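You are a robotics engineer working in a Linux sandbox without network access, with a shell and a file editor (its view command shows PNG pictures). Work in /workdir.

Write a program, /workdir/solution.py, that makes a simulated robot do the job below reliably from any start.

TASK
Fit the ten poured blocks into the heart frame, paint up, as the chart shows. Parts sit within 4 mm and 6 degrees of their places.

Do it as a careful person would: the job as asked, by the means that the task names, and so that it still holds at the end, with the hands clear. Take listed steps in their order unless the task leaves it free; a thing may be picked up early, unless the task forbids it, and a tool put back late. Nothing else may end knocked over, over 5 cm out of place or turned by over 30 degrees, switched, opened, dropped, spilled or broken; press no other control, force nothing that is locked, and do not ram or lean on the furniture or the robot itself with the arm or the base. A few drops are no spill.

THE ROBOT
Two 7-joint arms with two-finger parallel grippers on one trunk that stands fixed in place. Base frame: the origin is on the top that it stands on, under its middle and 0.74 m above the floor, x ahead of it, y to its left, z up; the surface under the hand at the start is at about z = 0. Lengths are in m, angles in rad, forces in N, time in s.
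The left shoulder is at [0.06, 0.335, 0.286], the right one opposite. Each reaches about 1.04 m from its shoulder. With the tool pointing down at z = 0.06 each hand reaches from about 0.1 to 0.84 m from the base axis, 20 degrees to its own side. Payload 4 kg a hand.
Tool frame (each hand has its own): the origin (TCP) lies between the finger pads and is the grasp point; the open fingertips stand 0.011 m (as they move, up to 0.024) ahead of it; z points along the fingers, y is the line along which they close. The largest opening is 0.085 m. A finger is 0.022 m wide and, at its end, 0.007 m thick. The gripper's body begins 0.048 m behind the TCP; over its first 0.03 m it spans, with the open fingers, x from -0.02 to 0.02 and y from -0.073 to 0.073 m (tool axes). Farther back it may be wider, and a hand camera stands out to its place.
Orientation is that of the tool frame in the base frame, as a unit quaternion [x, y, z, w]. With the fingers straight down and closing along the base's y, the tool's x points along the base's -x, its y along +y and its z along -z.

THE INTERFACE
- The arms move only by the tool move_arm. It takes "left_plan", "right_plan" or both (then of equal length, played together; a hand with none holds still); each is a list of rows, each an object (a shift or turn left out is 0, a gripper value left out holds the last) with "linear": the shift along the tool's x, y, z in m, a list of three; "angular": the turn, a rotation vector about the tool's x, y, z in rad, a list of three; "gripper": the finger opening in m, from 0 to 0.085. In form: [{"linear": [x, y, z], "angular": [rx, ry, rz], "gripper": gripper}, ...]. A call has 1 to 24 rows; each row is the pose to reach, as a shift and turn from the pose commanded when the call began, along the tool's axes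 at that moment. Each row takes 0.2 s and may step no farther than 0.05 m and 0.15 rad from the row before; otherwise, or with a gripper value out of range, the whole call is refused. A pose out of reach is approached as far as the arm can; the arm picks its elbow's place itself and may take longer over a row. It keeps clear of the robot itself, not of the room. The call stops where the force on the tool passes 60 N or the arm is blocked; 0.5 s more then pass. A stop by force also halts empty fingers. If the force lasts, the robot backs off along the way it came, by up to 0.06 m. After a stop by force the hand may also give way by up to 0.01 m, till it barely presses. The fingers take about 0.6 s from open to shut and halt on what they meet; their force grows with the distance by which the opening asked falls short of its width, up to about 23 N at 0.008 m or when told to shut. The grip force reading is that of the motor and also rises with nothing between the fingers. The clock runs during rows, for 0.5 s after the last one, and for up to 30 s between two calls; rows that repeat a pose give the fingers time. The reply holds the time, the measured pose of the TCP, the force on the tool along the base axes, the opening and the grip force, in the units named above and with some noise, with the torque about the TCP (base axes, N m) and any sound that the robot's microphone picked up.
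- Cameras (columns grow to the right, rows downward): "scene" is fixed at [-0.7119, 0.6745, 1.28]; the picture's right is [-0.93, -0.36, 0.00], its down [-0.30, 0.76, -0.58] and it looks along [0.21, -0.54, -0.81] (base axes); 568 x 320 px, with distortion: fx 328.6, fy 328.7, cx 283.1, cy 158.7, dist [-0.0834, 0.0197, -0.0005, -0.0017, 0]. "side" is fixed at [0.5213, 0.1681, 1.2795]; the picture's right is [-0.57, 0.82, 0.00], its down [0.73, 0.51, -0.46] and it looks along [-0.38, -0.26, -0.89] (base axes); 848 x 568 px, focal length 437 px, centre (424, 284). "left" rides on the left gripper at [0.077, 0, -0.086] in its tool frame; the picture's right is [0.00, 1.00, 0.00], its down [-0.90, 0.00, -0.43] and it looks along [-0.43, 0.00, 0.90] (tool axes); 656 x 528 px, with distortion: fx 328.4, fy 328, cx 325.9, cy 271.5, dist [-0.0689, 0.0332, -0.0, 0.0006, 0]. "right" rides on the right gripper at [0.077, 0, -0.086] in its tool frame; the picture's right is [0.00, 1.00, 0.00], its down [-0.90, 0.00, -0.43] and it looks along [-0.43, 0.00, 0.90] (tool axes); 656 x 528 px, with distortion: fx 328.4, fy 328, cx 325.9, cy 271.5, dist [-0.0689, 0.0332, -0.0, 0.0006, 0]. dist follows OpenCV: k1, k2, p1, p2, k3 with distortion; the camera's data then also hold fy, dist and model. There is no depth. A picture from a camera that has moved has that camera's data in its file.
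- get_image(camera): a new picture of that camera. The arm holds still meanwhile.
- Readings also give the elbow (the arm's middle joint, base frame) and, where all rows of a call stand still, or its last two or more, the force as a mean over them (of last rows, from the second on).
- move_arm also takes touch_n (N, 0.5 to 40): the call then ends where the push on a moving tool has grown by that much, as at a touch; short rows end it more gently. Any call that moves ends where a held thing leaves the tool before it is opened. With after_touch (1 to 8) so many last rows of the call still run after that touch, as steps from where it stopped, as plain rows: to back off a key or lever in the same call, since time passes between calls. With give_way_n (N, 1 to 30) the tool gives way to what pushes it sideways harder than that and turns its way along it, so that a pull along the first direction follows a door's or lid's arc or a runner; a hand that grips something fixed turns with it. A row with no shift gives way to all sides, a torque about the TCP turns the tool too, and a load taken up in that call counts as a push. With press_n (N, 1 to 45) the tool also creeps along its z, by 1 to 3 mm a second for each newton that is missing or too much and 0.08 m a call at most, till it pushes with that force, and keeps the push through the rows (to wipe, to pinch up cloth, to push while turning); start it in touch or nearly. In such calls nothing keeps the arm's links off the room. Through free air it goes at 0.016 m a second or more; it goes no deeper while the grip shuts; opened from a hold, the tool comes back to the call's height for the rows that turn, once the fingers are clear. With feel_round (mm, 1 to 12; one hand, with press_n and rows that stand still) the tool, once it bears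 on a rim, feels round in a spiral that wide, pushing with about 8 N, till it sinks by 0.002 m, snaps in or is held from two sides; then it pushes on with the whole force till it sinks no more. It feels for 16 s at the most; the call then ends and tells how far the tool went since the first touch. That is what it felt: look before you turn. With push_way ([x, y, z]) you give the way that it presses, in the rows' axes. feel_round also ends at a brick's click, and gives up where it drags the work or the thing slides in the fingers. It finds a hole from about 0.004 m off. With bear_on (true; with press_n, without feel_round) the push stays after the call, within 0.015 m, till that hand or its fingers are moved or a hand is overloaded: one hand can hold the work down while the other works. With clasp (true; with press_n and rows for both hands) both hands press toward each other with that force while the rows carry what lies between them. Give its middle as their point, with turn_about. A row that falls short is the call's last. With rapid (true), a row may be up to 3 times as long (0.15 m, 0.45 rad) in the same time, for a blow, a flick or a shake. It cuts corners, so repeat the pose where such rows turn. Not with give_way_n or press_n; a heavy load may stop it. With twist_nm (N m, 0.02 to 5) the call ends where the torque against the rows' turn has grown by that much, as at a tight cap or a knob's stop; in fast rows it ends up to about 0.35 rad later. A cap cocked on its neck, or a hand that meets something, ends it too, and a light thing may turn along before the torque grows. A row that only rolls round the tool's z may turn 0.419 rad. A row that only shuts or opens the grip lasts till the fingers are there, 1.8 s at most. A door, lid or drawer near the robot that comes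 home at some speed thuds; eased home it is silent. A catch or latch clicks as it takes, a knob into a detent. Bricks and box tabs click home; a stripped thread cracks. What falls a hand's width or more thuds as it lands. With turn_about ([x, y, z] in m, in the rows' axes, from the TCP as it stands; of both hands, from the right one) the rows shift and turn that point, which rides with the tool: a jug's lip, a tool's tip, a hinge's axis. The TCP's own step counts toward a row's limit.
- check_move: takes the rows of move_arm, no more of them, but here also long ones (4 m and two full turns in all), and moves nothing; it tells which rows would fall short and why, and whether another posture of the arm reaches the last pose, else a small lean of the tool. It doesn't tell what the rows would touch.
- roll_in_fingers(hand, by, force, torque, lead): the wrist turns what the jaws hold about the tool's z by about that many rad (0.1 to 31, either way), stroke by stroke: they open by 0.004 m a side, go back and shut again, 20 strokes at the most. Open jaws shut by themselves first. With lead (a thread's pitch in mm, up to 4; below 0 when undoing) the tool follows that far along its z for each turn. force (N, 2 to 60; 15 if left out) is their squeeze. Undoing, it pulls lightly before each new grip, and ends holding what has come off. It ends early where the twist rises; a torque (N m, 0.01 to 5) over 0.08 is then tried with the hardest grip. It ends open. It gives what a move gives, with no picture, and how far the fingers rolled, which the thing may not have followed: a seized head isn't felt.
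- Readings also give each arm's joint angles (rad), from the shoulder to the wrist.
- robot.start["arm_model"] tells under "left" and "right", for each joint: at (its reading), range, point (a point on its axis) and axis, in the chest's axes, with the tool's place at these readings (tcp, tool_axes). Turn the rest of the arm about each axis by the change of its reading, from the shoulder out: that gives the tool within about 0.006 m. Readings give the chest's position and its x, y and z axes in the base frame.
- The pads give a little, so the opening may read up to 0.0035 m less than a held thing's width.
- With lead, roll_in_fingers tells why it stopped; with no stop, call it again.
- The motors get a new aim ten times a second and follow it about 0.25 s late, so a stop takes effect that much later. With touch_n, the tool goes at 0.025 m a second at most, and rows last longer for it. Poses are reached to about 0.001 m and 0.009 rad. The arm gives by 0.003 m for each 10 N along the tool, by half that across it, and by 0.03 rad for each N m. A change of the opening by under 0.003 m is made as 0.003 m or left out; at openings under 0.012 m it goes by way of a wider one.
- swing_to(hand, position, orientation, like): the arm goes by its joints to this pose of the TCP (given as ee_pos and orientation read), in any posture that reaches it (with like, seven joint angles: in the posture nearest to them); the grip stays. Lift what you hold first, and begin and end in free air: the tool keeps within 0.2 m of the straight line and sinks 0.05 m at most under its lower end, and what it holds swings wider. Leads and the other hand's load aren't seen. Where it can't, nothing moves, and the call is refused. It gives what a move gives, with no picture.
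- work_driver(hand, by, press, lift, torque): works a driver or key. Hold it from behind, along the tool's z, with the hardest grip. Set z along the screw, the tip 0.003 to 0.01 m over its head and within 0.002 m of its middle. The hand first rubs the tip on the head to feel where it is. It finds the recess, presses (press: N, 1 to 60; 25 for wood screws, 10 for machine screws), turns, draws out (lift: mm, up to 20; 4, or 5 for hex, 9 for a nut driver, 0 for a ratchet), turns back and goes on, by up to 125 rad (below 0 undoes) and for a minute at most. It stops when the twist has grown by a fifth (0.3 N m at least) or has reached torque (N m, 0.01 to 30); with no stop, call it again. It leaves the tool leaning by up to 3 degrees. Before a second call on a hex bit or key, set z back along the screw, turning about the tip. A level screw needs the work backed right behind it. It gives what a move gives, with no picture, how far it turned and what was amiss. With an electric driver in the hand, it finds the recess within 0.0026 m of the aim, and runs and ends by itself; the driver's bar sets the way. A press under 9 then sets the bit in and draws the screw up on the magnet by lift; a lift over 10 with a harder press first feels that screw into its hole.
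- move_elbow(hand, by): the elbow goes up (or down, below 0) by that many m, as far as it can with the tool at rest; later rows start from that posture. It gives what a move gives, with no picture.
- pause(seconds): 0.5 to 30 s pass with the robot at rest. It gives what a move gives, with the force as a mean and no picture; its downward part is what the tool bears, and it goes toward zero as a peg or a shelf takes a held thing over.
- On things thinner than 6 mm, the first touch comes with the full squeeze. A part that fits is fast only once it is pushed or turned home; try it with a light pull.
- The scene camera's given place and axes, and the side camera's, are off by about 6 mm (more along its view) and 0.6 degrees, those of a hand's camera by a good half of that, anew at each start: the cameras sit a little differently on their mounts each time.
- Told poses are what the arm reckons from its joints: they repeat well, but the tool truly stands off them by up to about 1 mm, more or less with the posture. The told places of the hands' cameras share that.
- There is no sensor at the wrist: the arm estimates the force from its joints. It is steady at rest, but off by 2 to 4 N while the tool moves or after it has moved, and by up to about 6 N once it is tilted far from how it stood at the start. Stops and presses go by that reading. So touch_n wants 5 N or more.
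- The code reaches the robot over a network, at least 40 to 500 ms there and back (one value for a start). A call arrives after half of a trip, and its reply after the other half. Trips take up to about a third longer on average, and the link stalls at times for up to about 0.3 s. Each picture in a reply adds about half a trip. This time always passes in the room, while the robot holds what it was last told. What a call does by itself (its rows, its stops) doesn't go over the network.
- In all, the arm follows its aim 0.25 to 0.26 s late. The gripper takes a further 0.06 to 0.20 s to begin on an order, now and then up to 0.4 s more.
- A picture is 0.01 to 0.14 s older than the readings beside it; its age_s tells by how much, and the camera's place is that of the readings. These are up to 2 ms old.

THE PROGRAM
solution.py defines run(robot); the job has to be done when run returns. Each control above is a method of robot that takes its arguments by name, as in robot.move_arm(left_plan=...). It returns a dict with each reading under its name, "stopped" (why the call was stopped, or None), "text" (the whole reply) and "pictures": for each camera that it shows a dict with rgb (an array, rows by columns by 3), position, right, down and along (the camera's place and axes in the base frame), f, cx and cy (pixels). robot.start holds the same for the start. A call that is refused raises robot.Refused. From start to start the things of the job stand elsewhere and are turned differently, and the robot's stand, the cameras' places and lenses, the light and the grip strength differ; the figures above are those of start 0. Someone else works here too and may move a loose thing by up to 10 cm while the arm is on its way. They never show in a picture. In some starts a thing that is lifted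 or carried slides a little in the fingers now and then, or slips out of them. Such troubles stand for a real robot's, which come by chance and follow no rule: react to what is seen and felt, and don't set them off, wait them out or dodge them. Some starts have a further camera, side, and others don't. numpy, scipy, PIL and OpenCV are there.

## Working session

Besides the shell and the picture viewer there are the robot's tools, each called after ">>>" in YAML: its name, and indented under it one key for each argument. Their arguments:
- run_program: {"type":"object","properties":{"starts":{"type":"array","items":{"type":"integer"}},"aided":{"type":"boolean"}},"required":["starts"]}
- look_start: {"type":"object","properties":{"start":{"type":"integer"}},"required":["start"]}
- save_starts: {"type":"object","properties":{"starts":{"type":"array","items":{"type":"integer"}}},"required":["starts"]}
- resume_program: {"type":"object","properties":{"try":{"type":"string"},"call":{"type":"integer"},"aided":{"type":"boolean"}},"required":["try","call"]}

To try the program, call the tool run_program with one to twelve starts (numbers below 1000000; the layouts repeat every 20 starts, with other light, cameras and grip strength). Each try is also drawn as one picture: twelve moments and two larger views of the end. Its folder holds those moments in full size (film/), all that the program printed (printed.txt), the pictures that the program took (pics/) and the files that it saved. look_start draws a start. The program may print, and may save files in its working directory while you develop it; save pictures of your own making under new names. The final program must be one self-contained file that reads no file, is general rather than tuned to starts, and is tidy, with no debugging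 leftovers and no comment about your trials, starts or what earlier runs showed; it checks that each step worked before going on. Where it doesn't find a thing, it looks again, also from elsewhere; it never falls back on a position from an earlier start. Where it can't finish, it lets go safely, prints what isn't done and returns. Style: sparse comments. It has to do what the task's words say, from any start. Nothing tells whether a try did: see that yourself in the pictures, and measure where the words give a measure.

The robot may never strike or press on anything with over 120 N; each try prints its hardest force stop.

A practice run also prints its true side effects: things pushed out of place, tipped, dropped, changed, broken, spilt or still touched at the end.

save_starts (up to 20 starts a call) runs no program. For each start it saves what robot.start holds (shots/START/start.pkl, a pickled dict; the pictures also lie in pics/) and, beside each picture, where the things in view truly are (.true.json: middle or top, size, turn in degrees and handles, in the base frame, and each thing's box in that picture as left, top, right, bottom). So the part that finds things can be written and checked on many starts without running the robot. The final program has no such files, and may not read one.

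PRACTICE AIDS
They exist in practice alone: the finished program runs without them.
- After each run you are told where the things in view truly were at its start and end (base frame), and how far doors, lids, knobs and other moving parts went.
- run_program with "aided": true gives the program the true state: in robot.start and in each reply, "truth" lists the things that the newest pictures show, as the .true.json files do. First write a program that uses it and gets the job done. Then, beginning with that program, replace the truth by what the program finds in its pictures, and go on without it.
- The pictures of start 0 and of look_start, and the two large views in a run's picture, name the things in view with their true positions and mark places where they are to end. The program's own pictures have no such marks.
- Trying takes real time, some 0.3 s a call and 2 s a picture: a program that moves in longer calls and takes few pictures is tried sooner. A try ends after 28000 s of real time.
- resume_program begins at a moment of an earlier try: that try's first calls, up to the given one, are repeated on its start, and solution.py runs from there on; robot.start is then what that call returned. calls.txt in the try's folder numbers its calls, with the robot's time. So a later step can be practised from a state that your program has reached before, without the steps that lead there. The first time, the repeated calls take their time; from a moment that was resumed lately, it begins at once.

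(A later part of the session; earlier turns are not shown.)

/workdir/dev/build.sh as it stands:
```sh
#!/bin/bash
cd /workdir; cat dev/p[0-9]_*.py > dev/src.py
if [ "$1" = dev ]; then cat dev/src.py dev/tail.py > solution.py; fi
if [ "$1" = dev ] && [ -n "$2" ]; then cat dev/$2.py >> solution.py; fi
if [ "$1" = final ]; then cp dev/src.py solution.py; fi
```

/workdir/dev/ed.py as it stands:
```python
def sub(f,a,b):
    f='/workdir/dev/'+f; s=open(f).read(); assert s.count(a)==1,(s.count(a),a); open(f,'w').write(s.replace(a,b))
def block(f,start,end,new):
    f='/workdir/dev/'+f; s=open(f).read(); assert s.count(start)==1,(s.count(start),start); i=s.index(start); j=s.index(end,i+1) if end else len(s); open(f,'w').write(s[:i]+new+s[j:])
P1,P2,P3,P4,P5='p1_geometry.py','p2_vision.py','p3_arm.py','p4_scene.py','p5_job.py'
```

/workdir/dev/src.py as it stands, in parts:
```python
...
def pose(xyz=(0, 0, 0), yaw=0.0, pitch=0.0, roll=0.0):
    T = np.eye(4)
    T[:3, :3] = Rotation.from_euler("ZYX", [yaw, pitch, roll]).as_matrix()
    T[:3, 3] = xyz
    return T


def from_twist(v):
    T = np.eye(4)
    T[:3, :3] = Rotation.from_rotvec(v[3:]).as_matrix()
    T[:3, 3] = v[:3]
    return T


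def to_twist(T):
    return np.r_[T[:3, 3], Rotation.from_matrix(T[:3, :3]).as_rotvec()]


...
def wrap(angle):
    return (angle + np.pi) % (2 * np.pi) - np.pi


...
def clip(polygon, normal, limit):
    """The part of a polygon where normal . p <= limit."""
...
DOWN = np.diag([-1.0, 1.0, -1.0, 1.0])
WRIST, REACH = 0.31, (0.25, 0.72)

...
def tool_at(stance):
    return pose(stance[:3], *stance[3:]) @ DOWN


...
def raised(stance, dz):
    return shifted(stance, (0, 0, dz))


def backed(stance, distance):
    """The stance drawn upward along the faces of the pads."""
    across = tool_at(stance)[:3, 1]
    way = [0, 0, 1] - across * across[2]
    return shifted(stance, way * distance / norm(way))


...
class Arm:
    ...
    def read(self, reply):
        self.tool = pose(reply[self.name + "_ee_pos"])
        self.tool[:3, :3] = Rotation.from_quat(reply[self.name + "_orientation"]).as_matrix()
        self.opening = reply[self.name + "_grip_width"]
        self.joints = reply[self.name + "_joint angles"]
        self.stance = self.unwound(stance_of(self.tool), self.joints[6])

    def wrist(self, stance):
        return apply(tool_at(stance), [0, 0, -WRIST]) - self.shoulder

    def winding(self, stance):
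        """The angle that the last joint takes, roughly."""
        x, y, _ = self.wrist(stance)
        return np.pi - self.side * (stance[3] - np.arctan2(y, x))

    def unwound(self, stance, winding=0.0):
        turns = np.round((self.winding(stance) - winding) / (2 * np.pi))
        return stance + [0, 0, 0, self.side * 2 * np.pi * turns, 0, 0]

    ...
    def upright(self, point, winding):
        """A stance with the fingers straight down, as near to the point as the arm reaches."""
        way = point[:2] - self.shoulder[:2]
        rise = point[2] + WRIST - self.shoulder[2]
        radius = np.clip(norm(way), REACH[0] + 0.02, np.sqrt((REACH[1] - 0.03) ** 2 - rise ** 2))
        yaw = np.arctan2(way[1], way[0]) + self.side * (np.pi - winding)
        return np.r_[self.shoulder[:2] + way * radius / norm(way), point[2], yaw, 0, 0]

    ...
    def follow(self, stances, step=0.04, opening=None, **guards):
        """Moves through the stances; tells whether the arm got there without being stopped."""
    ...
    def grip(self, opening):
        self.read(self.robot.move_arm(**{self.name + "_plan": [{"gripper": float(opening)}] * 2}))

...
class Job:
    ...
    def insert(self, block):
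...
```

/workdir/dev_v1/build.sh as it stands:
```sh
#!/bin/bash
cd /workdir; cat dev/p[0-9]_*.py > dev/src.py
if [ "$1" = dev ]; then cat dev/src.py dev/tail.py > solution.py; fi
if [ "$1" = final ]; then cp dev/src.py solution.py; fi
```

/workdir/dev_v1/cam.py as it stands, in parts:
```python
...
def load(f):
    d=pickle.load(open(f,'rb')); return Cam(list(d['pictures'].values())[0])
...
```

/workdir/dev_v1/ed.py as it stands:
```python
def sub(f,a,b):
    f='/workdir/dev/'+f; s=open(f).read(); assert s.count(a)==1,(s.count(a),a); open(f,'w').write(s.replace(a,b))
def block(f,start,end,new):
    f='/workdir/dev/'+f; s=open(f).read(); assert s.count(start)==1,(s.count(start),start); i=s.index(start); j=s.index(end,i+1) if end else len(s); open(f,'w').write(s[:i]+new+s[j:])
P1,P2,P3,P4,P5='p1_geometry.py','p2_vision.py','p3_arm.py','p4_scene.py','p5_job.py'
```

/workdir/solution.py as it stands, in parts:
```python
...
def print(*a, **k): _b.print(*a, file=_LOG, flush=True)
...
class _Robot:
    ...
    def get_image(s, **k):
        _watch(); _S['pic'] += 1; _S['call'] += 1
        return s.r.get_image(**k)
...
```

```bash
cd /workdir; python3 - <<'E'
import sys; sys.path.insert(0,'dev')
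from ed import *
sub(P3,"WRIST, REACH = 0.31, (0.25, 0.72)","UPPER_ARM, FOREARM, WRIST = 0.421, 0.314, 0.31\nREACH = 0.25, 0.72")
sub(P3,'''    def unwound(self, stance, winding=0.0):''','''    def posture(self, stance):
        """The joint angles for a stance, with the elbow on top and the forearm rolled least."""
        x, y, z = wrist = self.wrist(stance)
        elbow = np.arccos(np.clip((wrist @ wrist - UPPER_ARM ** 2 - FOREARM ** 2) / (2 * UPPER_ARM * FOREARM), -1, 1))
        lift = np.arctan2(np.hypot(x, y), z) - np.arctan2(FOREARM * np.sin(elbow), UPPER_ARM + FOREARM * np.cos(elbow))
        hand = pose(yaw=np.arctan2(y, x), pitch=lift + elbow).T @ tool_at(stance)
        sign, rough = np.copysign(1, hand[0, 2]), self.winding(stance)
        roll = np.arctan2(sign * hand[1, 2], sign * hand[0, 2])
        twist = np.pi + self.side * np.arctan2(sign * hand[2, 1], -sign * hand[2, 0])
        bend = sign * np.arccos(np.clip(hand[2, 2], -1, 1))
        return np.array([-self.side * np.arctan2(y, x), lift, 0, elbow, self.side * roll, bend, rough + wrap(twist - rough)])

    def unwound(self, stance, winding=0.0):''')
E
dev/build.sh; cat > /tmp/t.py <<'E'
import sys,pickle; sys.path.insert(0,'/workdir/dev')
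from src import *
np.set_printoptions(precision=3, suppress=True, linewidth=200)
s=pickle.load(open('/workdir/shots/0/start.pkl','rb'))
class R: start=s
def fk(h,q):
    m=s['arm_model'][h]; T=np.eye(4)
    for p,a,q0,qq in zip(m['point'],m['axis'],m['at'],q):
        T=T@pose(p)@from_twist(np.r_[0,0,0,np.array(a)*(qq-q0)])@pose(-np.array(p))
    t=pose(m['tcp']); t[:3,:3]=np.array(m['tool_axes']).T
    return pose(s['chest position'])@T@t
for h in ('left','right'):
    a=Arm(R,h)
    for st in ([.35,.1,.05,.5,0,0],[.3,-.1,.1,-2,.4,.7],[.28,.139,.05,-.4,0,.99],[.34,-.09,.1,-3.3,0,-.52],[.3456,.096,.04,-4.11,0,-.91],[.39,-.033,.04,-4.5,0,-1],[.269,.144,.04,.064,0,.97]):
        st=a.unwound(np.array(st)); q=a.posture(st); print(h,q,to_twist(inv(tool_at(st))@fk(h,q)),a.winding(st))
E
python3 /tmp/t.py
cat dev/src.py > solution.py; cat >> solution.py <<'E'

def run(robot):
    np.set_printoptions(precision=2, suppress=True, linewidth=200)
    a = Arm.__new__(Arm); a.robot=robot; a.name='right'; a.side=-1; a.shoulder=np.array([.06,-.335,.286])
    r = robot.pause(seconds=.5); a.read(r); print(a.stance, a.joints, r['t'])
    print(a.follow([raised(a.stance, .33-a.stance[2])]), a.stance, a.joints)
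    for k, goal in enumerate([a.upright(np.r_[a.stance[:2], .34], 0), a.upright(np.array([.24,-.56,.36]), 0)]):
        T = tool_at(goal)
        try:
            r = robot.swing_to(hand='right', position=T[:3,3].tolist(), orientation=Rotation.from_matrix(T[:3,:3]).as_quat().tolist(), like=a.posture(goal).tolist())
            a.read(r); print(r['text'][:1500]); print(a.posture(goal), goal, a.stance); break
        except robot.Refused as e: print('refused', e)
    print(a.follow([a.upright(np.array([.35,0,.2]), 1)]), a.stance, a.joints)
E
```

```text
left [0.67  0.572 0.    2.101 0.    0.469 1.971] [ 0.001 -0.001  0.     0.     0.     0.   ] 1.9713706433562335
left [ 1.525  0.742  0.     1.914  1.168  0.88  -3.483] [-0.001 -0.001 -0.001 -0.    -0.     0.   ] -2.6664729013458537
left [1.301 0.983 0.    1.85  0.581 1.24  1.771] [ 0.001 -0.001 -0.001  0.    -0.     0.   ] 2.240866864099663
left [ 1.151  0.984  0.     1.086  0.276  1.521 -1.069] [-0.001  0.001 -0.     0.    -0.     0.   ] -0.9921704763712471
left [ 1.35   0.921  0.     2.072  1.091  0.972 -1.404] [-0.001  0.001 -0.001 -0.     0.     0.   ] -0.3812065857632989
left [ 1.394  1.     0.     1.917  1.395  1.024 -1.306] [-0.     0.001 -0.001 -0.     0.     0.   ] -0.035173515055256566
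left [1.099 1.038 0.    1.668 0.34  1.376 1.742] [ 0.001 -0.001 -0.001 -0.    -0.     0.   ] 1.9789519667479623
right [ 0.978  0.787  0.     1.575 -0.     0.78   2.664] [ 0.001  0.001 -0.     0.     0.     0.   ] 2.663503520064974
right [ 1.485  0.605  0.     2.566 -1.452 -0.792  0.949] [-0.    -0.001 -0.001 -0.    -0.     0.   ] -0.34319731245850127
right [ 1.095  0.979  0.     2.453  0.066 -1.28   1.593] [ 0.001 -0.    -0.     0.    -0.     0.   ] 1.6467869394740386
right [ 0.332  0.431  0.     2.405 -1.485  0.455  0.924] [-0.    -0.001  0.     0.     0.     0.   ] -0.4907870220490267
right [ 1.288  0.916  0.     2.335 -0.637 -0.997 -1.653] [-0.001  0.001 -0.001 -0.     0.     0.   ] -2.2559135382548288
right [ 1.271  1.031  0.     2.46  -0.908 -1.195 -1.897] [-0.     0.001 -0.001  0.     0.     0.   ] -2.6297713369594087
right [ 0.772  0.959  0.     2.28   0.817 -1.035  1.657] [ 0.001  0.     0.     0.    -0.     0.   ] 2.433801810105138
```

>>> resume_program:
  try: "009_start12"
  call: 233

```text
start 12: the program ran to its end; ended at 447 s after 4 calls; force stops 0; side effects: none; picture: runs/010_start12/film.png
truly, at the start (base frame, m): heart frame middle [0.374, -0.228, 0.015], turned -93.0 degrees; low poured block middle [0.572, -0.508, 0.01], turned 31.0 degrees; medium poured block middle [0.403, 0.177, 0.016], turned 119.0 degrees; medium poured block middle [0.224, -0.453, 0.016], turned -139.0 degrees; medium poured block middle [0.168, -0.038, 0.016], turned -118.0 degrees; tall poured block middle [0.424, -0.418, 0.021], turned 76.0 degrees; tall poured block middle [0.188, -0.169, 0.021], turned 8.0 degrees; medium poured block middle [0.21, -0.357, 0.016], turned 23.0 degrees; medium poured block middle [0.45, 0.065,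 0.016], turned -164.0 degrees; medium poured block middle [0.293, -0.413, 0.016], turned -173.0 degrees; low poured block middle [0.327, -0.062, 0.01], turned 85.0 degrees; heart chart middle [0.631, -0.211, 0.133], turned -89.0 degrees
truly, at the end (base frame, m): heart frame middle [0.374, -0.228, 0.015], turned -93.0 degrees; low poured block middle [0.404, -0.157, 0.03], turned -94.0 degrees; medium poured block middle [0.403, 0.177, 0.016], turned 119.0 degrees; medium poured block middle [0.224, -0.453, 0.016], turned -139.0 degrees; medium poured block middle [0.436, -0.195, 0.036], turned -93.0 degrees; tall poured block middle [0.424, -0.418, 0.021], turned 76.0 degrees; tall poured block middle [0.188, -0.169, 0.021], turned 8.0 degrees; medium poured block middle [0.21, -0.357, 0.016], turned 23.0 degrees; medium poured block middle [0.402, -0.03, 0.016], turned -55.0 degrees; medium poured block middle [0.429, -0.267, 0.036], turned -96.0 degrees; low poured block middle [0.395, -0.301, 0.03], turned -94.0 degrees; heart chart middle [0.631, -0.211, 0.133], turned -89.0 degrees
[ 0.38 -0.02  0.23 -1.31  0.01  0.02] [0.145, 1.351, -2.091, 1.644, -1.841, -2.051, 3.065] 431.9
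False [ 0.38 -0.02  0.23 -1.31  0.01  0.02] [0.145, 1.351, -2.091, 1.644, -1.841, -2.051, 3.065]
t: 444.1
left_ee_pos: [0.2389, 0.5597, 0.3595]
left_orientation: [0.854, -0.52, 0.0, 0.002]
left_ft_force: [1.7, -0.8, 2.1]
left_ft_torque: [0.4, -0.01, 0.08]
left_grip_width: 0.0851
left_finger_force: 0.0
left_joint angles: [-0.583, -0.059, 0.311, 1.745, 0.017, 1.456, 1.984]
left_elbow: [0.0378, 0.322, 0.706]
right_ee_pos: [0.3759, -0.0241, 0.3402]
right_orientation: [0.925, 0.379, 0.0, -0.002]
right_ft_force: [0.0, 0.3, -0.4]
right_ft_torque: [0.02, 0.02, 0.04]
right_grip_width: 0.0559
right_finger_force: 0.0
right_joint angles: [0.738, 0.309, -0.037, 1.381, 0.007, 1.45, 0.005]
right_elbow: [0.1581, -0.248, 0.687]
chest position: [-0.0, 0.0, 0.2858]
chest axes: [[1.0, 0.0, 0.0], [0.0, 1.0, 0.0], [0.0, 0.0, 1.0]]
[0.78 0.32 0.   1.37 0.   1.46 0.  ] [ 0.38 -0.02  0.34 -2.36  0.    0.  ] [ 0.38 -0.02  0.34 -2.36  0.   -0.  ]
True [ 0.35 -0.    0.2  -1.28 -0.01 -0.  ] [0.682, 0.433, -0.237, 1.684, 0.12, 1.042, 0.901]
```

```bash
cd /workdir; for s in 8 9 12 15; do echo "=== $s"; grep -n "^[a-zA-Z=]\|SETDOWN\|DRAG\|solid\|FALLEN" runs/009_start$s/log.txt | grep -v "cut short" | awk '{k=$0; sub(/^[0-9]+:== c[0-9]+ t[0-9]+/,"",k); if(k!=p)print; p=k}' | cut -c1-130 | head -48; done
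```

```text
=== 8
18:== c13 t29 block 1 right low block [319.5  122.31  20.  ]
41:TOSS 1 (292.5 -17.6 86.2 | -3.614 0.002 0.00)
45:right low block: tossed
51:== c37 t70 block 1 right low block [285.91 -27.25  40.41]
75:== c52 t89 block 0 left low block [ 387.92 -469.26   20.  ]
99:== c67 t113 block 5 upper right medium block [ 341.32 -294.23   31.46]
110:TOSS 5 (231.8 -44.2 98.9 | -3.591 0.044 0.67)
114:upper right medium block: tossed
120:== c83 t135 block 5 upper right medium block None
133:  FALLEN? pic30 4 [263.08 -69.92  31.  ]
134:  solid upper right medium block 0.26 [257.46 -75.48  40.05] tilt 91 low 19.7
136:== c96 t162 block 5 upper right medium block [271.12 -67.83  41.86]
146:FLIP
147:  SETDOWN tilt 2.58 rest tilt 3.14 [286.6  150.57   0.  ]
161:== c114 t201 block 5 upper right medium block None
175:  FALLEN? pic37 4 [285.62 153.21  15.5 ]
176:  solid upper right medium block 0.27 [285.98 153.25  14.88] tilt 178 low -1.2
178:== c127 t225 block 2 upper left medium block [208.24 134.82  31.  ]
189:TOSS 2 (242.9 -101.5 98.3 | -3.204 0.120 0.75)
193:upper left medium block: tossed
199:== c143 t249 block 2 upper left medium block None
211:  FALLEN? pic45 4 [261.87 -85.38  31.  ]
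212:  solid upper left medium block 0.30 [280.5  -85.75  37.82] tilt 91 low 20.4
214:== c155 t274 block 2 upper left medium block [265.34 -81.9   39.34]
224:  SETDOWN tilt 0.60 rest tilt 0.00 [ 333.25 -323.52   31.  ]
234:== c170 t311 block 2 upper left medium block None
237:== c172 t314 block 2 upper left medium block [ 332.26 -326.89   31.01]
261:== c187 t334 block 7 lower right medium block None
264:== c189 t336 block 3 middle left medium block [ 178.47 -283.94   31.03]
277:== c198 t357 block 3 middle left medium block [ 177.31 -282.24   30.97]
291:TOSS 3 (252.3 -115.1 110.1 | 2.657 0.234 0.79)
295:middle left medium block: tossed
301:== c216 t382 block 3 middle left medium block None
314:  FALLEN? pic66 4 [296.56 -82.94  31.  ]
315:  solid middle left medium block 0.27 [287.73 -80.23  36.15] tilt 91 low 19.9
317:== c229 t412 block 3 middle left medium block [302.47 -85.11  37.54]
326:  SETDOWN tilt 0.60 rest tilt 0.00 [ 358.6  -323.65   31.  ]
336:== c242 t440 block 3 middle left medium block None
341:== c247 t451 block 3 middle left medium block [ 358.92 -323.34   30.96]
366:== c264 t479 block 9 lower tall block None
369:== c266 t482 block 4 lower left medium block [ 85.39 146.72  30.99]
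379:  SETDOWN tilt 0.00 rest tilt 0.00 [161.95 119.83  31.  ]
389:== c280 t507 block 4 lower left medium block [160.58 120.45  31.11]
413:== c296 t533 block 5 upper right medium block [287.7  150.75  -0.58]
422:  SETDOWN tilt 2.17 rest tilt 1.57 [267.37 167.85  17.5 ]
432:== c309 t559 block 5 upper right medium block None
695:Not done: upper right medium block, middle right medium block, lower right medium block, upper tall block, lower tall block
=== 9
18:== c11 t20 block 1 right low block [430.44 111.47  20.  ]
54:== c34 t65 block 0 left low block [ 540.95 -433.98   20.  ]
78:== c51 t100 block 2 upper left medium block [334.15 128.83  31.08]
89:TOSS 2 (395.4 -98.6 101.5 | -0.492 0.141 0.48)
93:upper left medium block: tossed
99:== c67 t126 block 2 upper left medium block [408.66 -88.05  71.38]
123:== c82 t151 block 5 upper right medium block [ 298.1  -481.76   31.  ]
134:TOSS 5 (351.3 -174.3 106.3 | -0.266 -0.006 0.00)
138:upper right medium block: tossed
144:== c100 t182 block 5 upper right medium block [ 354.29 -142.83   51.1 ]
168:== c115 t207 block 6 middle right medium block [151.52 110.04  30.98]
193:== c132 t240 block 3 middle left medium block [ 289.38 -341.44   30.77]
230:== c156 t287 block 4 lower left medium block [227.58  84.65  31.28]
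241:TOSS 4 (345.9 -70.1 105.5 | -0.445 -0.000 0.00)
245:lower left medium block: tossed
251:== c173 t313 block 4 lower left medium block [326.86 -34.38  61.92]
257:lower left medium block: the block has been moved
262:== c180 t324 block 4 lower left medium block [326.2  -34.5   64.91]
271:  SETDOWN tilt 0.00 rest tilt 0.00 [360.25  82.29  31.  ]
281:== c194 t351 block 4 lower left medium block [361.57  82.23  31.62]
305:== c210 t377 block 7 lower right medium block [ 186.71 -346.13   31.24]
317:  SETDOWN tilt 0.00 rest tilt 0.00 [ 187.94 -327.36   31.  ]
327:== c226 t404 block 7 lower right medium block [ 188.22 -327.48   30.93]
339:  SETDOWN tilt 0.00 rest tilt 0.00 [ 187.93 -327.35   31.  ]
349:== c241 t425 block 7 lower right medium block [ 188.28 -327.9    31.25]
361:  SETDOWN tilt 0.00 rest tilt 0.00 [ 187.96 -327.37   31.  ]
371:== c256 t446 block 7 lower right medium block [ 188.53 -328.02   30.99]
383:  SETDOWN tilt 0.00 rest tilt 0.00 [ 187.96 -327.37   31.  ]
393:== c271 t466 block 7 lower right medium block [ 187.43 -327.7    30.98]
405:  SETDOWN tilt 0.00 rest tilt 0.00 [ 187.97 -327.37   31.  ]
415:== c286 t487 block 7 lower right medium block [ 187.43 -328.22   31.19]
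427:  SETDOWN tilt 0.00 rest tilt 0.00 [ 187.98 -327.37   31.  ]
437:== c301 t508 block 7 lower right medium block [ 188.19 -327.76   31.04]
449:  SETDOWN tilt 0.00 rest tilt 0.00 [ 187.98 -327.37   31.  ]
459:== c316 t529 block 7 lower right medium block [ 188.04 -328.     31.15]
471:  SETDOWN tilt 0.00 rest tilt 0.00 [ 187.99 -327.38   31.  ]
481:== c331 t550 block 7 lower right medium block [ 187.75 -327.74   31.02]
493:  SETDOWN tilt 0.00 rest tilt 0.00 [ 187.97 -327.37   31.  ]
503:== c346 t570 block 7 lower right medium block [ 187.32 -328.     31.11]
515:  SETDOWN tilt 0.00 rest tilt 0.00 [ 187.98 -327.37   31.  ]
525:== c361 t592 block 7 lower right medium block [ 188.1  -328.13   31.07]
537:  SETDOWN tilt 0.00 rest tilt 0.00 [ 187.99 -327.38   31.  ]
547:== c376 t612 block 7 lower right medium block [ 188.45 -327.9    31.05]
559:  SETDOWN tilt 0.00 rest tilt 0.00 [ 188.   -327.38   31.  ]
569:== c391 t634 block 7 lower right medium block [ 188.17 -327.83   31.12]
581:  SETDOWN tilt 0.00 rest tilt 0.00 [ 187.97 -327.37   31.  ]
591:== c406 t654 block 7 lower right medium block [ 188.63 -327.76   31.16]
603:  SETDOWN tilt 0.00 rest tilt 0.00 [ 187.94 -327.36   31.  ]
=== 12
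18:== c11 t21 block 0 left low block [ 576.16 -512.99   20.  ]
41:TOSS 0 (419.2 -140.5 89.2 | -2.939 -0.004 0.62)
45:left low block: tossed
51:== c35 t71 block 0 left low block None
54:== c37 t74 block 0 left low block [ 421.01 -159.43   48.07]
63:  SETDOWN tilt 0.00 rest tilt 0.00 [343.24  47.07  20.  ]
73:== c50 t99 block 0 left low block [343.64  47.62  20.57]
97:== c65 t124 block 1 right low block [323.29 -61.34  20.38]
121:== c82 t158 block 2 upper left medium block [172.39 -40.3   31.01]
133:TOSS 2 (446.7 -180.2 101.8 | -3.296 -0.045 0.41)
137:upper left medium block: tossed
143:== c99 t183 block 2 upper left medium block None
153:== c109 t206 block 2 upper left medium block [ 388.35 -203.52   49.68]
159:upper left medium block: the block has been moved
164:== c116 t218 block 2 upper left medium block [ 388.65 -203.71   51.64]
172:upper left medium block: the fingers did not close on the block's faces
177:== c125 t236 block 2 upper left medium block [ 366.26 -191.52   50.87]
201:== c141 t266 block 5 upper right medium block [ 293.93 -418.63   30.89]
225:== c156 t292 block 9 lower tall block None
228:== c158 t295 block 6 middle right medium block [449.9   64.59  31.02]
233:middle right medium block: the block has been moved
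238:== c164 t304 block 6 middle right medium block [537.08  89.66  31.11]
249:TOSS 6 (407.4 -243.6 112.0 | -2.992 0.088 0.48)
253:middle right medium block: tossed
259:== c180 t328 block 6 middle right medium block None
271:  FALLEN? pic58 4 [ 409.7  -237.9   121.46]
272:  solid middle right medium block 0.33 [ 366.59 -246.58   38.89] tilt 91 low 19.6
274:== c192 t353 block 6 middle right medium block [ 351.51 -250.22   39.15]
284:FLIP
285:  SETDOWN tilt 2.58 rest tilt 3.14 [403.74 -30.62   0.  ]
295:== c207 t391 block 6 middle right medium block None
542:Not done: middle left medium block, lower left medium block, middle right medium block, lower right medium block, upper tall b
=== 15
18:== c11 t20 block 1 right low block [436.47  92.25  20.  ]
49:== c30 t51 block 1 right low block [416.47 -49.23  46.18]
58:  SETDOWN tilt 0.00 rest tilt 0.00 [413.39  96.86  20.  ]
68:== c43 t72 block 1 right low block [413.55  98.01  20.15]
84:== c54 t84 block 2 upper left medium block None
87:== c56 t86 block 1 right low block [408.27  92.55  20.38]
106:== c68 t103 block 1 right low block [ 395.28 -157.18   40.08]
130:== c83 t121 block 0 left low block [ 173.81 -250.35   20.01]
147:== c95 t147 block 0 left low block [ 174.78 -251.38   19.95]
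159:TOSS 0 (405.4 -20.4 85.5 | 3.105 0.002 0.00)
163:left low block: tossed
169:== c112 t171 block 0 left low block [406.09 -16.19  49.73]
193:== c127 t192 block 2 upper left medium block [251.08  68.68  31.03]
218:== c143 t215 block 5 upper right medium block [ 457.78 -308.32   30.95]
244:== c160 t244 block 6 middle right medium block [163.98  62.67  31.25]
268:== c175 t266 block 7 lower right medium block [ 342.2  -253.41   30.98]
279:TOSS 7 (368.4 -146.1 110.7 | -3.222 -0.544 -0.51)
283:lower right medium block: tossed
289:== c191 t286 block 7 lower right medium block None
301:  FALLEN? pic61 4 [345.87 -82.32  31.  ]
302:  solid lower right medium block 0.29 [347.98 -93.    36.23] tilt 89 low 19.6
304:== c203 t310 block 7 lower right medium block [356.21 -78.8   37.94]
313:  SETDOWN tilt 0.64 rest tilt 0.00 [356.58  87.08  31.  ]
323:== c216 t342 block 7 lower right medium block None
596:Not done: middle left medium block, lower left medium block, lower right medium block, upper tall block, lower tall block
```

```bash
cd /workdir; cat dev/rp.py; python3 dev/rp.py 9/8 85,86,87,88 2 0.9 && cp v/a.png v/b.png; python3 dev/rp.py 9/15 62,63,64,65 2 0.9
```

```text
import sys,glob,pickle,json,time,re,os; sys.path.insert(0,'dev')
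from src import *
np.set_printoptions(linewidth=200,suppress=True,precision=2)
class Run:
    def __init__(s,n):
        a,b=str(n).split('/'); s.d=f'runs/{int(a):03d}_start{b}'
        s.files=[f for f in sorted(glob.glob(s.d+'/pics/*.png'),key=lambda f:int(os.path.basename(f).split('_')[0])) if not os.path.basename(f).startswith('000')]
        s.log=open(s.d+('/log.txt' if os.path.exists(s.d+'/log.txt') else '/printed.txt')).read().split('\n'); s.rec=pickle.load(open(s.d+'/rec.pkl','rb'))
        s.files=s.files[len(s.files)-len(s.rec):]
        s.B=[Block(*p) for p in PIECES]; s.search=None
        if os.path.exists(s.d+'/paint.pkl'):
            for b,p in zip(s.B,pickle.load(open(s.d+'/paint.pkl','rb'))): b.paint=p
    def view(s,k):
        f=s.files[k-1]; p=json.load(open(f[:-3]+'json')); p['rgb']=cv2.imread(f)[...,::-1]; r=s.rec[k-1]
        return View(p,r['mount'],r['tool'],r['opening'])
    def scene(s,k):
        """the state just before picture k"""
        st=s.rec[k-1]['state']; S=Scene([(.06,.335,.286),(.06,-.335,.286)]); S.blocks=s.B; s.search=s.search or PaintSearch(s.B); S.search=s.search
        S.set_chart(st['chart'] if st['chart'] is not None else s.rec[-1]['state']['chart']); S.frame=st['frame']; S.strangers=list(st['strangers'])
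        for b,T in zip(s.B,st['poses']): b.pose=T
        S.held=None if st['held'] is None else s.B[st['held']]
        if S.held: S.held.pose=s.rec[k-1]['tool']@st['grip']
        return S
def show(ims,cols=2,scale=1,name='v/a.png'):
    ims=[np.clip(i,0,255).astype(np.uint8) for i in ims]
    while len(ims)%cols: ims.append(ims[0]*0)
    im=np.vstack([np.hstack(ims[i:i+cols]) for i in range(0,len(ims),cols)])
    cv2.imwrite(name,cv2.resize(im[...,::-1],None,fx=scale,fy=scale,interpolation=cv2.INTER_AREA if scale<1 else cv2.INTER_LINEAR))
def overlay(v,st):
    im=v.rgb.astype(np.uint8).copy()
    def poly(T,P,c): cv2.polylines(im,[(v.project(apply(T,P))*8).astype(np.int32)],True,c,1,cv2.LINE_AA,3)
    if st['frame'] is not None: poly(st['frame'],OPENING,(0,0,255))
    for p,T in zip(PIECES,st['poses']):
        if T is not None and apply(inv(v.pose),T[:3,3])[2]>.05: poly(T,Block(*p).outline,(0,255,0))
    return im
if __name__=='__main__':
    r=Run(sys.argv[1]); ks=[int(k) for k in sys.argv[2].split(',')]
    ims=[]
    for k in ks:
        v=r.view(k); im=overlay(v,r.rec[min(k,len(r.rec)-1)]['state']) if len(sys.argv)>5 else v.rgb.astype(np.uint8); cv2.putText(im,str(k),(8,24),0,.8,(0,255,0),2); ims.append(im)
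    show(ims,int(sys.argv[3]) if len(sys.argv)>3 else 2,float(sys.argv[4]) if len(sys.argv)>4 else 1)
```

View /workdir/v/b.png

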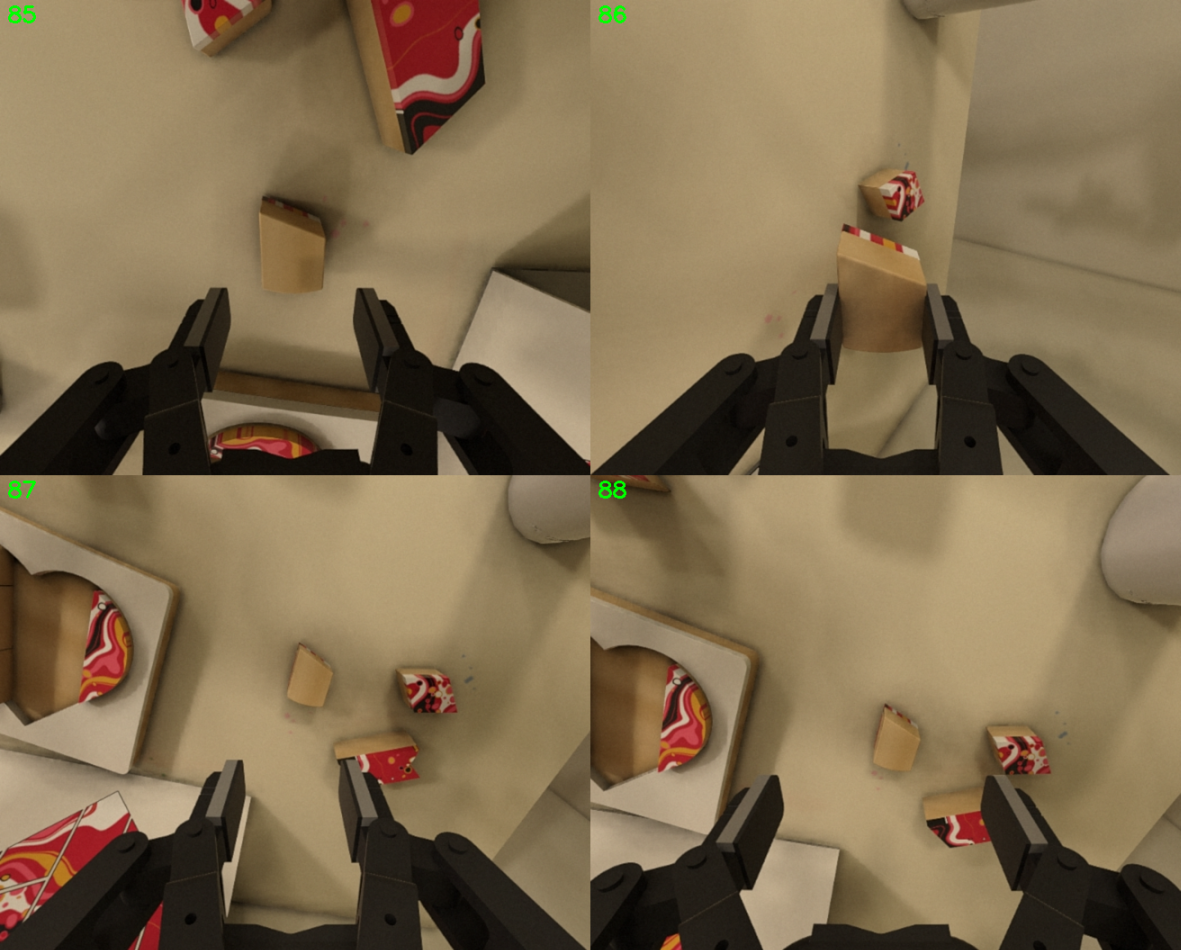

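View /workdir/v/a.png

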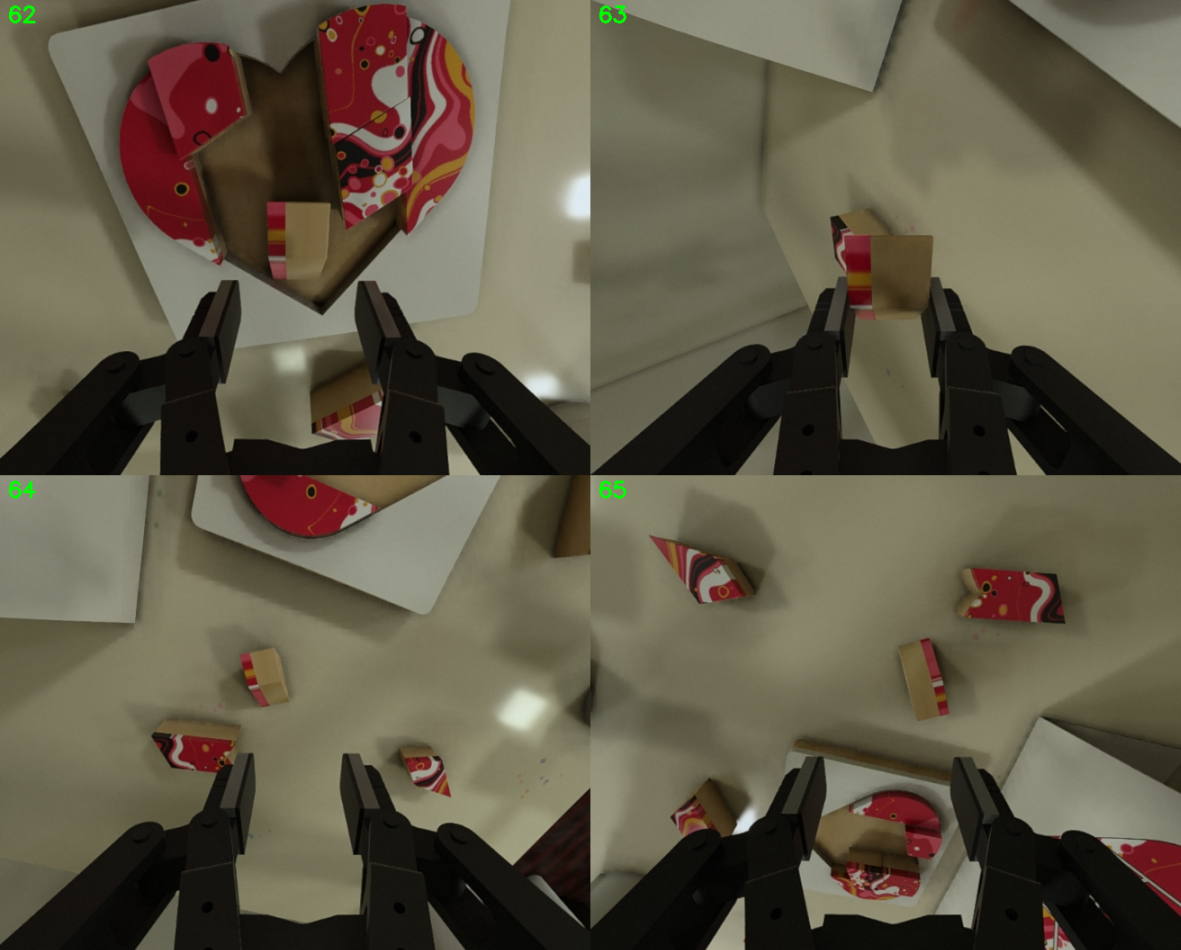

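```bash
cd /workdir; sed -n '212,215p' runs/009_start15/calls.txt; cat dev/src.py > solution.py; cat >> solution.py <<'E'

def run(robot):
    np.set_printoptions(precision=4, suppress=True, linewidth=200)
    a = Arm.__new__(Arm); a.robot=robot; a.name='right'; a.side=-1; a.shoulder=np.array([.06,-.335,.286])
    r = robot.pause(seconds=.5); a.read(r); print(a.stance, a.opening)
    def pic():
        o = robot.get_image(camera='right')
        print([(np.round(t.get('middle'),4), t.get('turn')) for t in o.get('truth', []) if 'middle' in t and norm(np.array(t['middle'][:2]) - a.stance[:2]) < .08][:2])
    pic(); a.grip(.039); pic()
    for d in (.004, .004, .004, .006, .02):
        a.follow([backed(a.stance, d)], .006); pic()
E
```

```text
212 335.5 s move_arm
213 337.1 s move_arm
214 338.6 s move_arm
215 341.4 s move_arm
```

>>> resume_program:
  try: "009_start15"
  call: 213
  aided: true

```text
start 15: the program ran to its end; ended at 346 s after 14 calls; force stops 0; side effects: none; picture: runs/011_start15/film.png
truly, at the start (base frame, m): heart frame middle [0.368, -0.1, 0.015], turned -90.0 degrees; low poured block middle [0.174, -0.247, 0.01], turned -164.0 degrees; medium poured block middle [0.176, 0.156, 0.016], turned -137.0 degrees; medium poured block middle [0.259, -0.35, 0.016], turned -11.0 degrees; medium poured block middle [0.247, 0.07, 0.016], turned -101.0 degrees; tall poured block middle [0.18, -0.125, 0.021], turned 28.0 degrees; tall poured block middle [0.424, 0.201, 0.021], turned 102.0 degrees; medium poured block middle [0.334, -0.256, 0.016], turned -67.0 degrees; medium poured block middle [0.163, 0.063, 0.016], turned -5.0 degrees; medium poured block middle [0.454, -0.303, 0.016], turned -150.0 degrees;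 low poured block middle [0.437, 0.095, 0.01], turned -142.0 degrees; heart chart middle [0.612, -0.106, 0.133], turned -88.0 degrees
truly, at the end (base frame, m): heart frame middle [0.368, -0.1, 0.015], turned -90.0 degrees; medium poured block middle [0.176, 0.156, 0.016], turned -137.0 degrees; medium poured block middle [0.259, -0.35, 0.016], turned -11.0 degrees; medium poured block middle [0.428, -0.064, 0.036], turned -90.0 degrees; tall poured block middle [0.18, -0.125, 0.021], turned 28.0 degrees; tall poured block middle [0.424, 0.201, 0.021], turned 102.0 degrees; medium poured block middle [0.377, 0.11, 0.018], turned -50.0 degrees; medium poured block middle [0.385, -0.137, 0.036], turned -89.0 degrees; medium poured block middle [0.424, -0.136, 0.036], turned -90.0 degrees; low poured block middle [0.394, -0.173, 0.03], turned -89.0 degrees; heart chart middle [0.612, -0.106, 0.133], turned -88.0 degrees
[ 0.3453  0.096   0.0386 -4.1161  0.0007 -0.9145] 0.0312
[]
[]
[]
[]
[]
[]
[]
```

```bash
cd /workdir; python3 - <<'E'
import glob,cv2,numpy as np,os
fs=sorted(glob.glob('runs/011_start15/pics/*right*.png'),key=lambda f:int(os.path.basename(f).split('_')[0]))[-7:]
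print(fs)
ims=[cv2.resize(cv2.imread(f)[150:420,200:460],None,fx=1.3,fy=1.3) for f in fs]; ims.append(ims[0]*0)
cv2.imwrite('v/a.png',np.vstack([np.hstack(ims[:4]),np.hstack(ims[4:])]))
E
```

```text
['runs/011_start15/pics/250_right.png', 'runs/011_start15/pics/252_right.png', 'runs/011_start15/pics/255_right.png', 'runs/011_start15/pics/257_right.png', 'runs/011_start15/pics/259_right.png', 'runs/011_start15/pics/261_right.png', 'runs/011_start15/pics/263_right.png']
```

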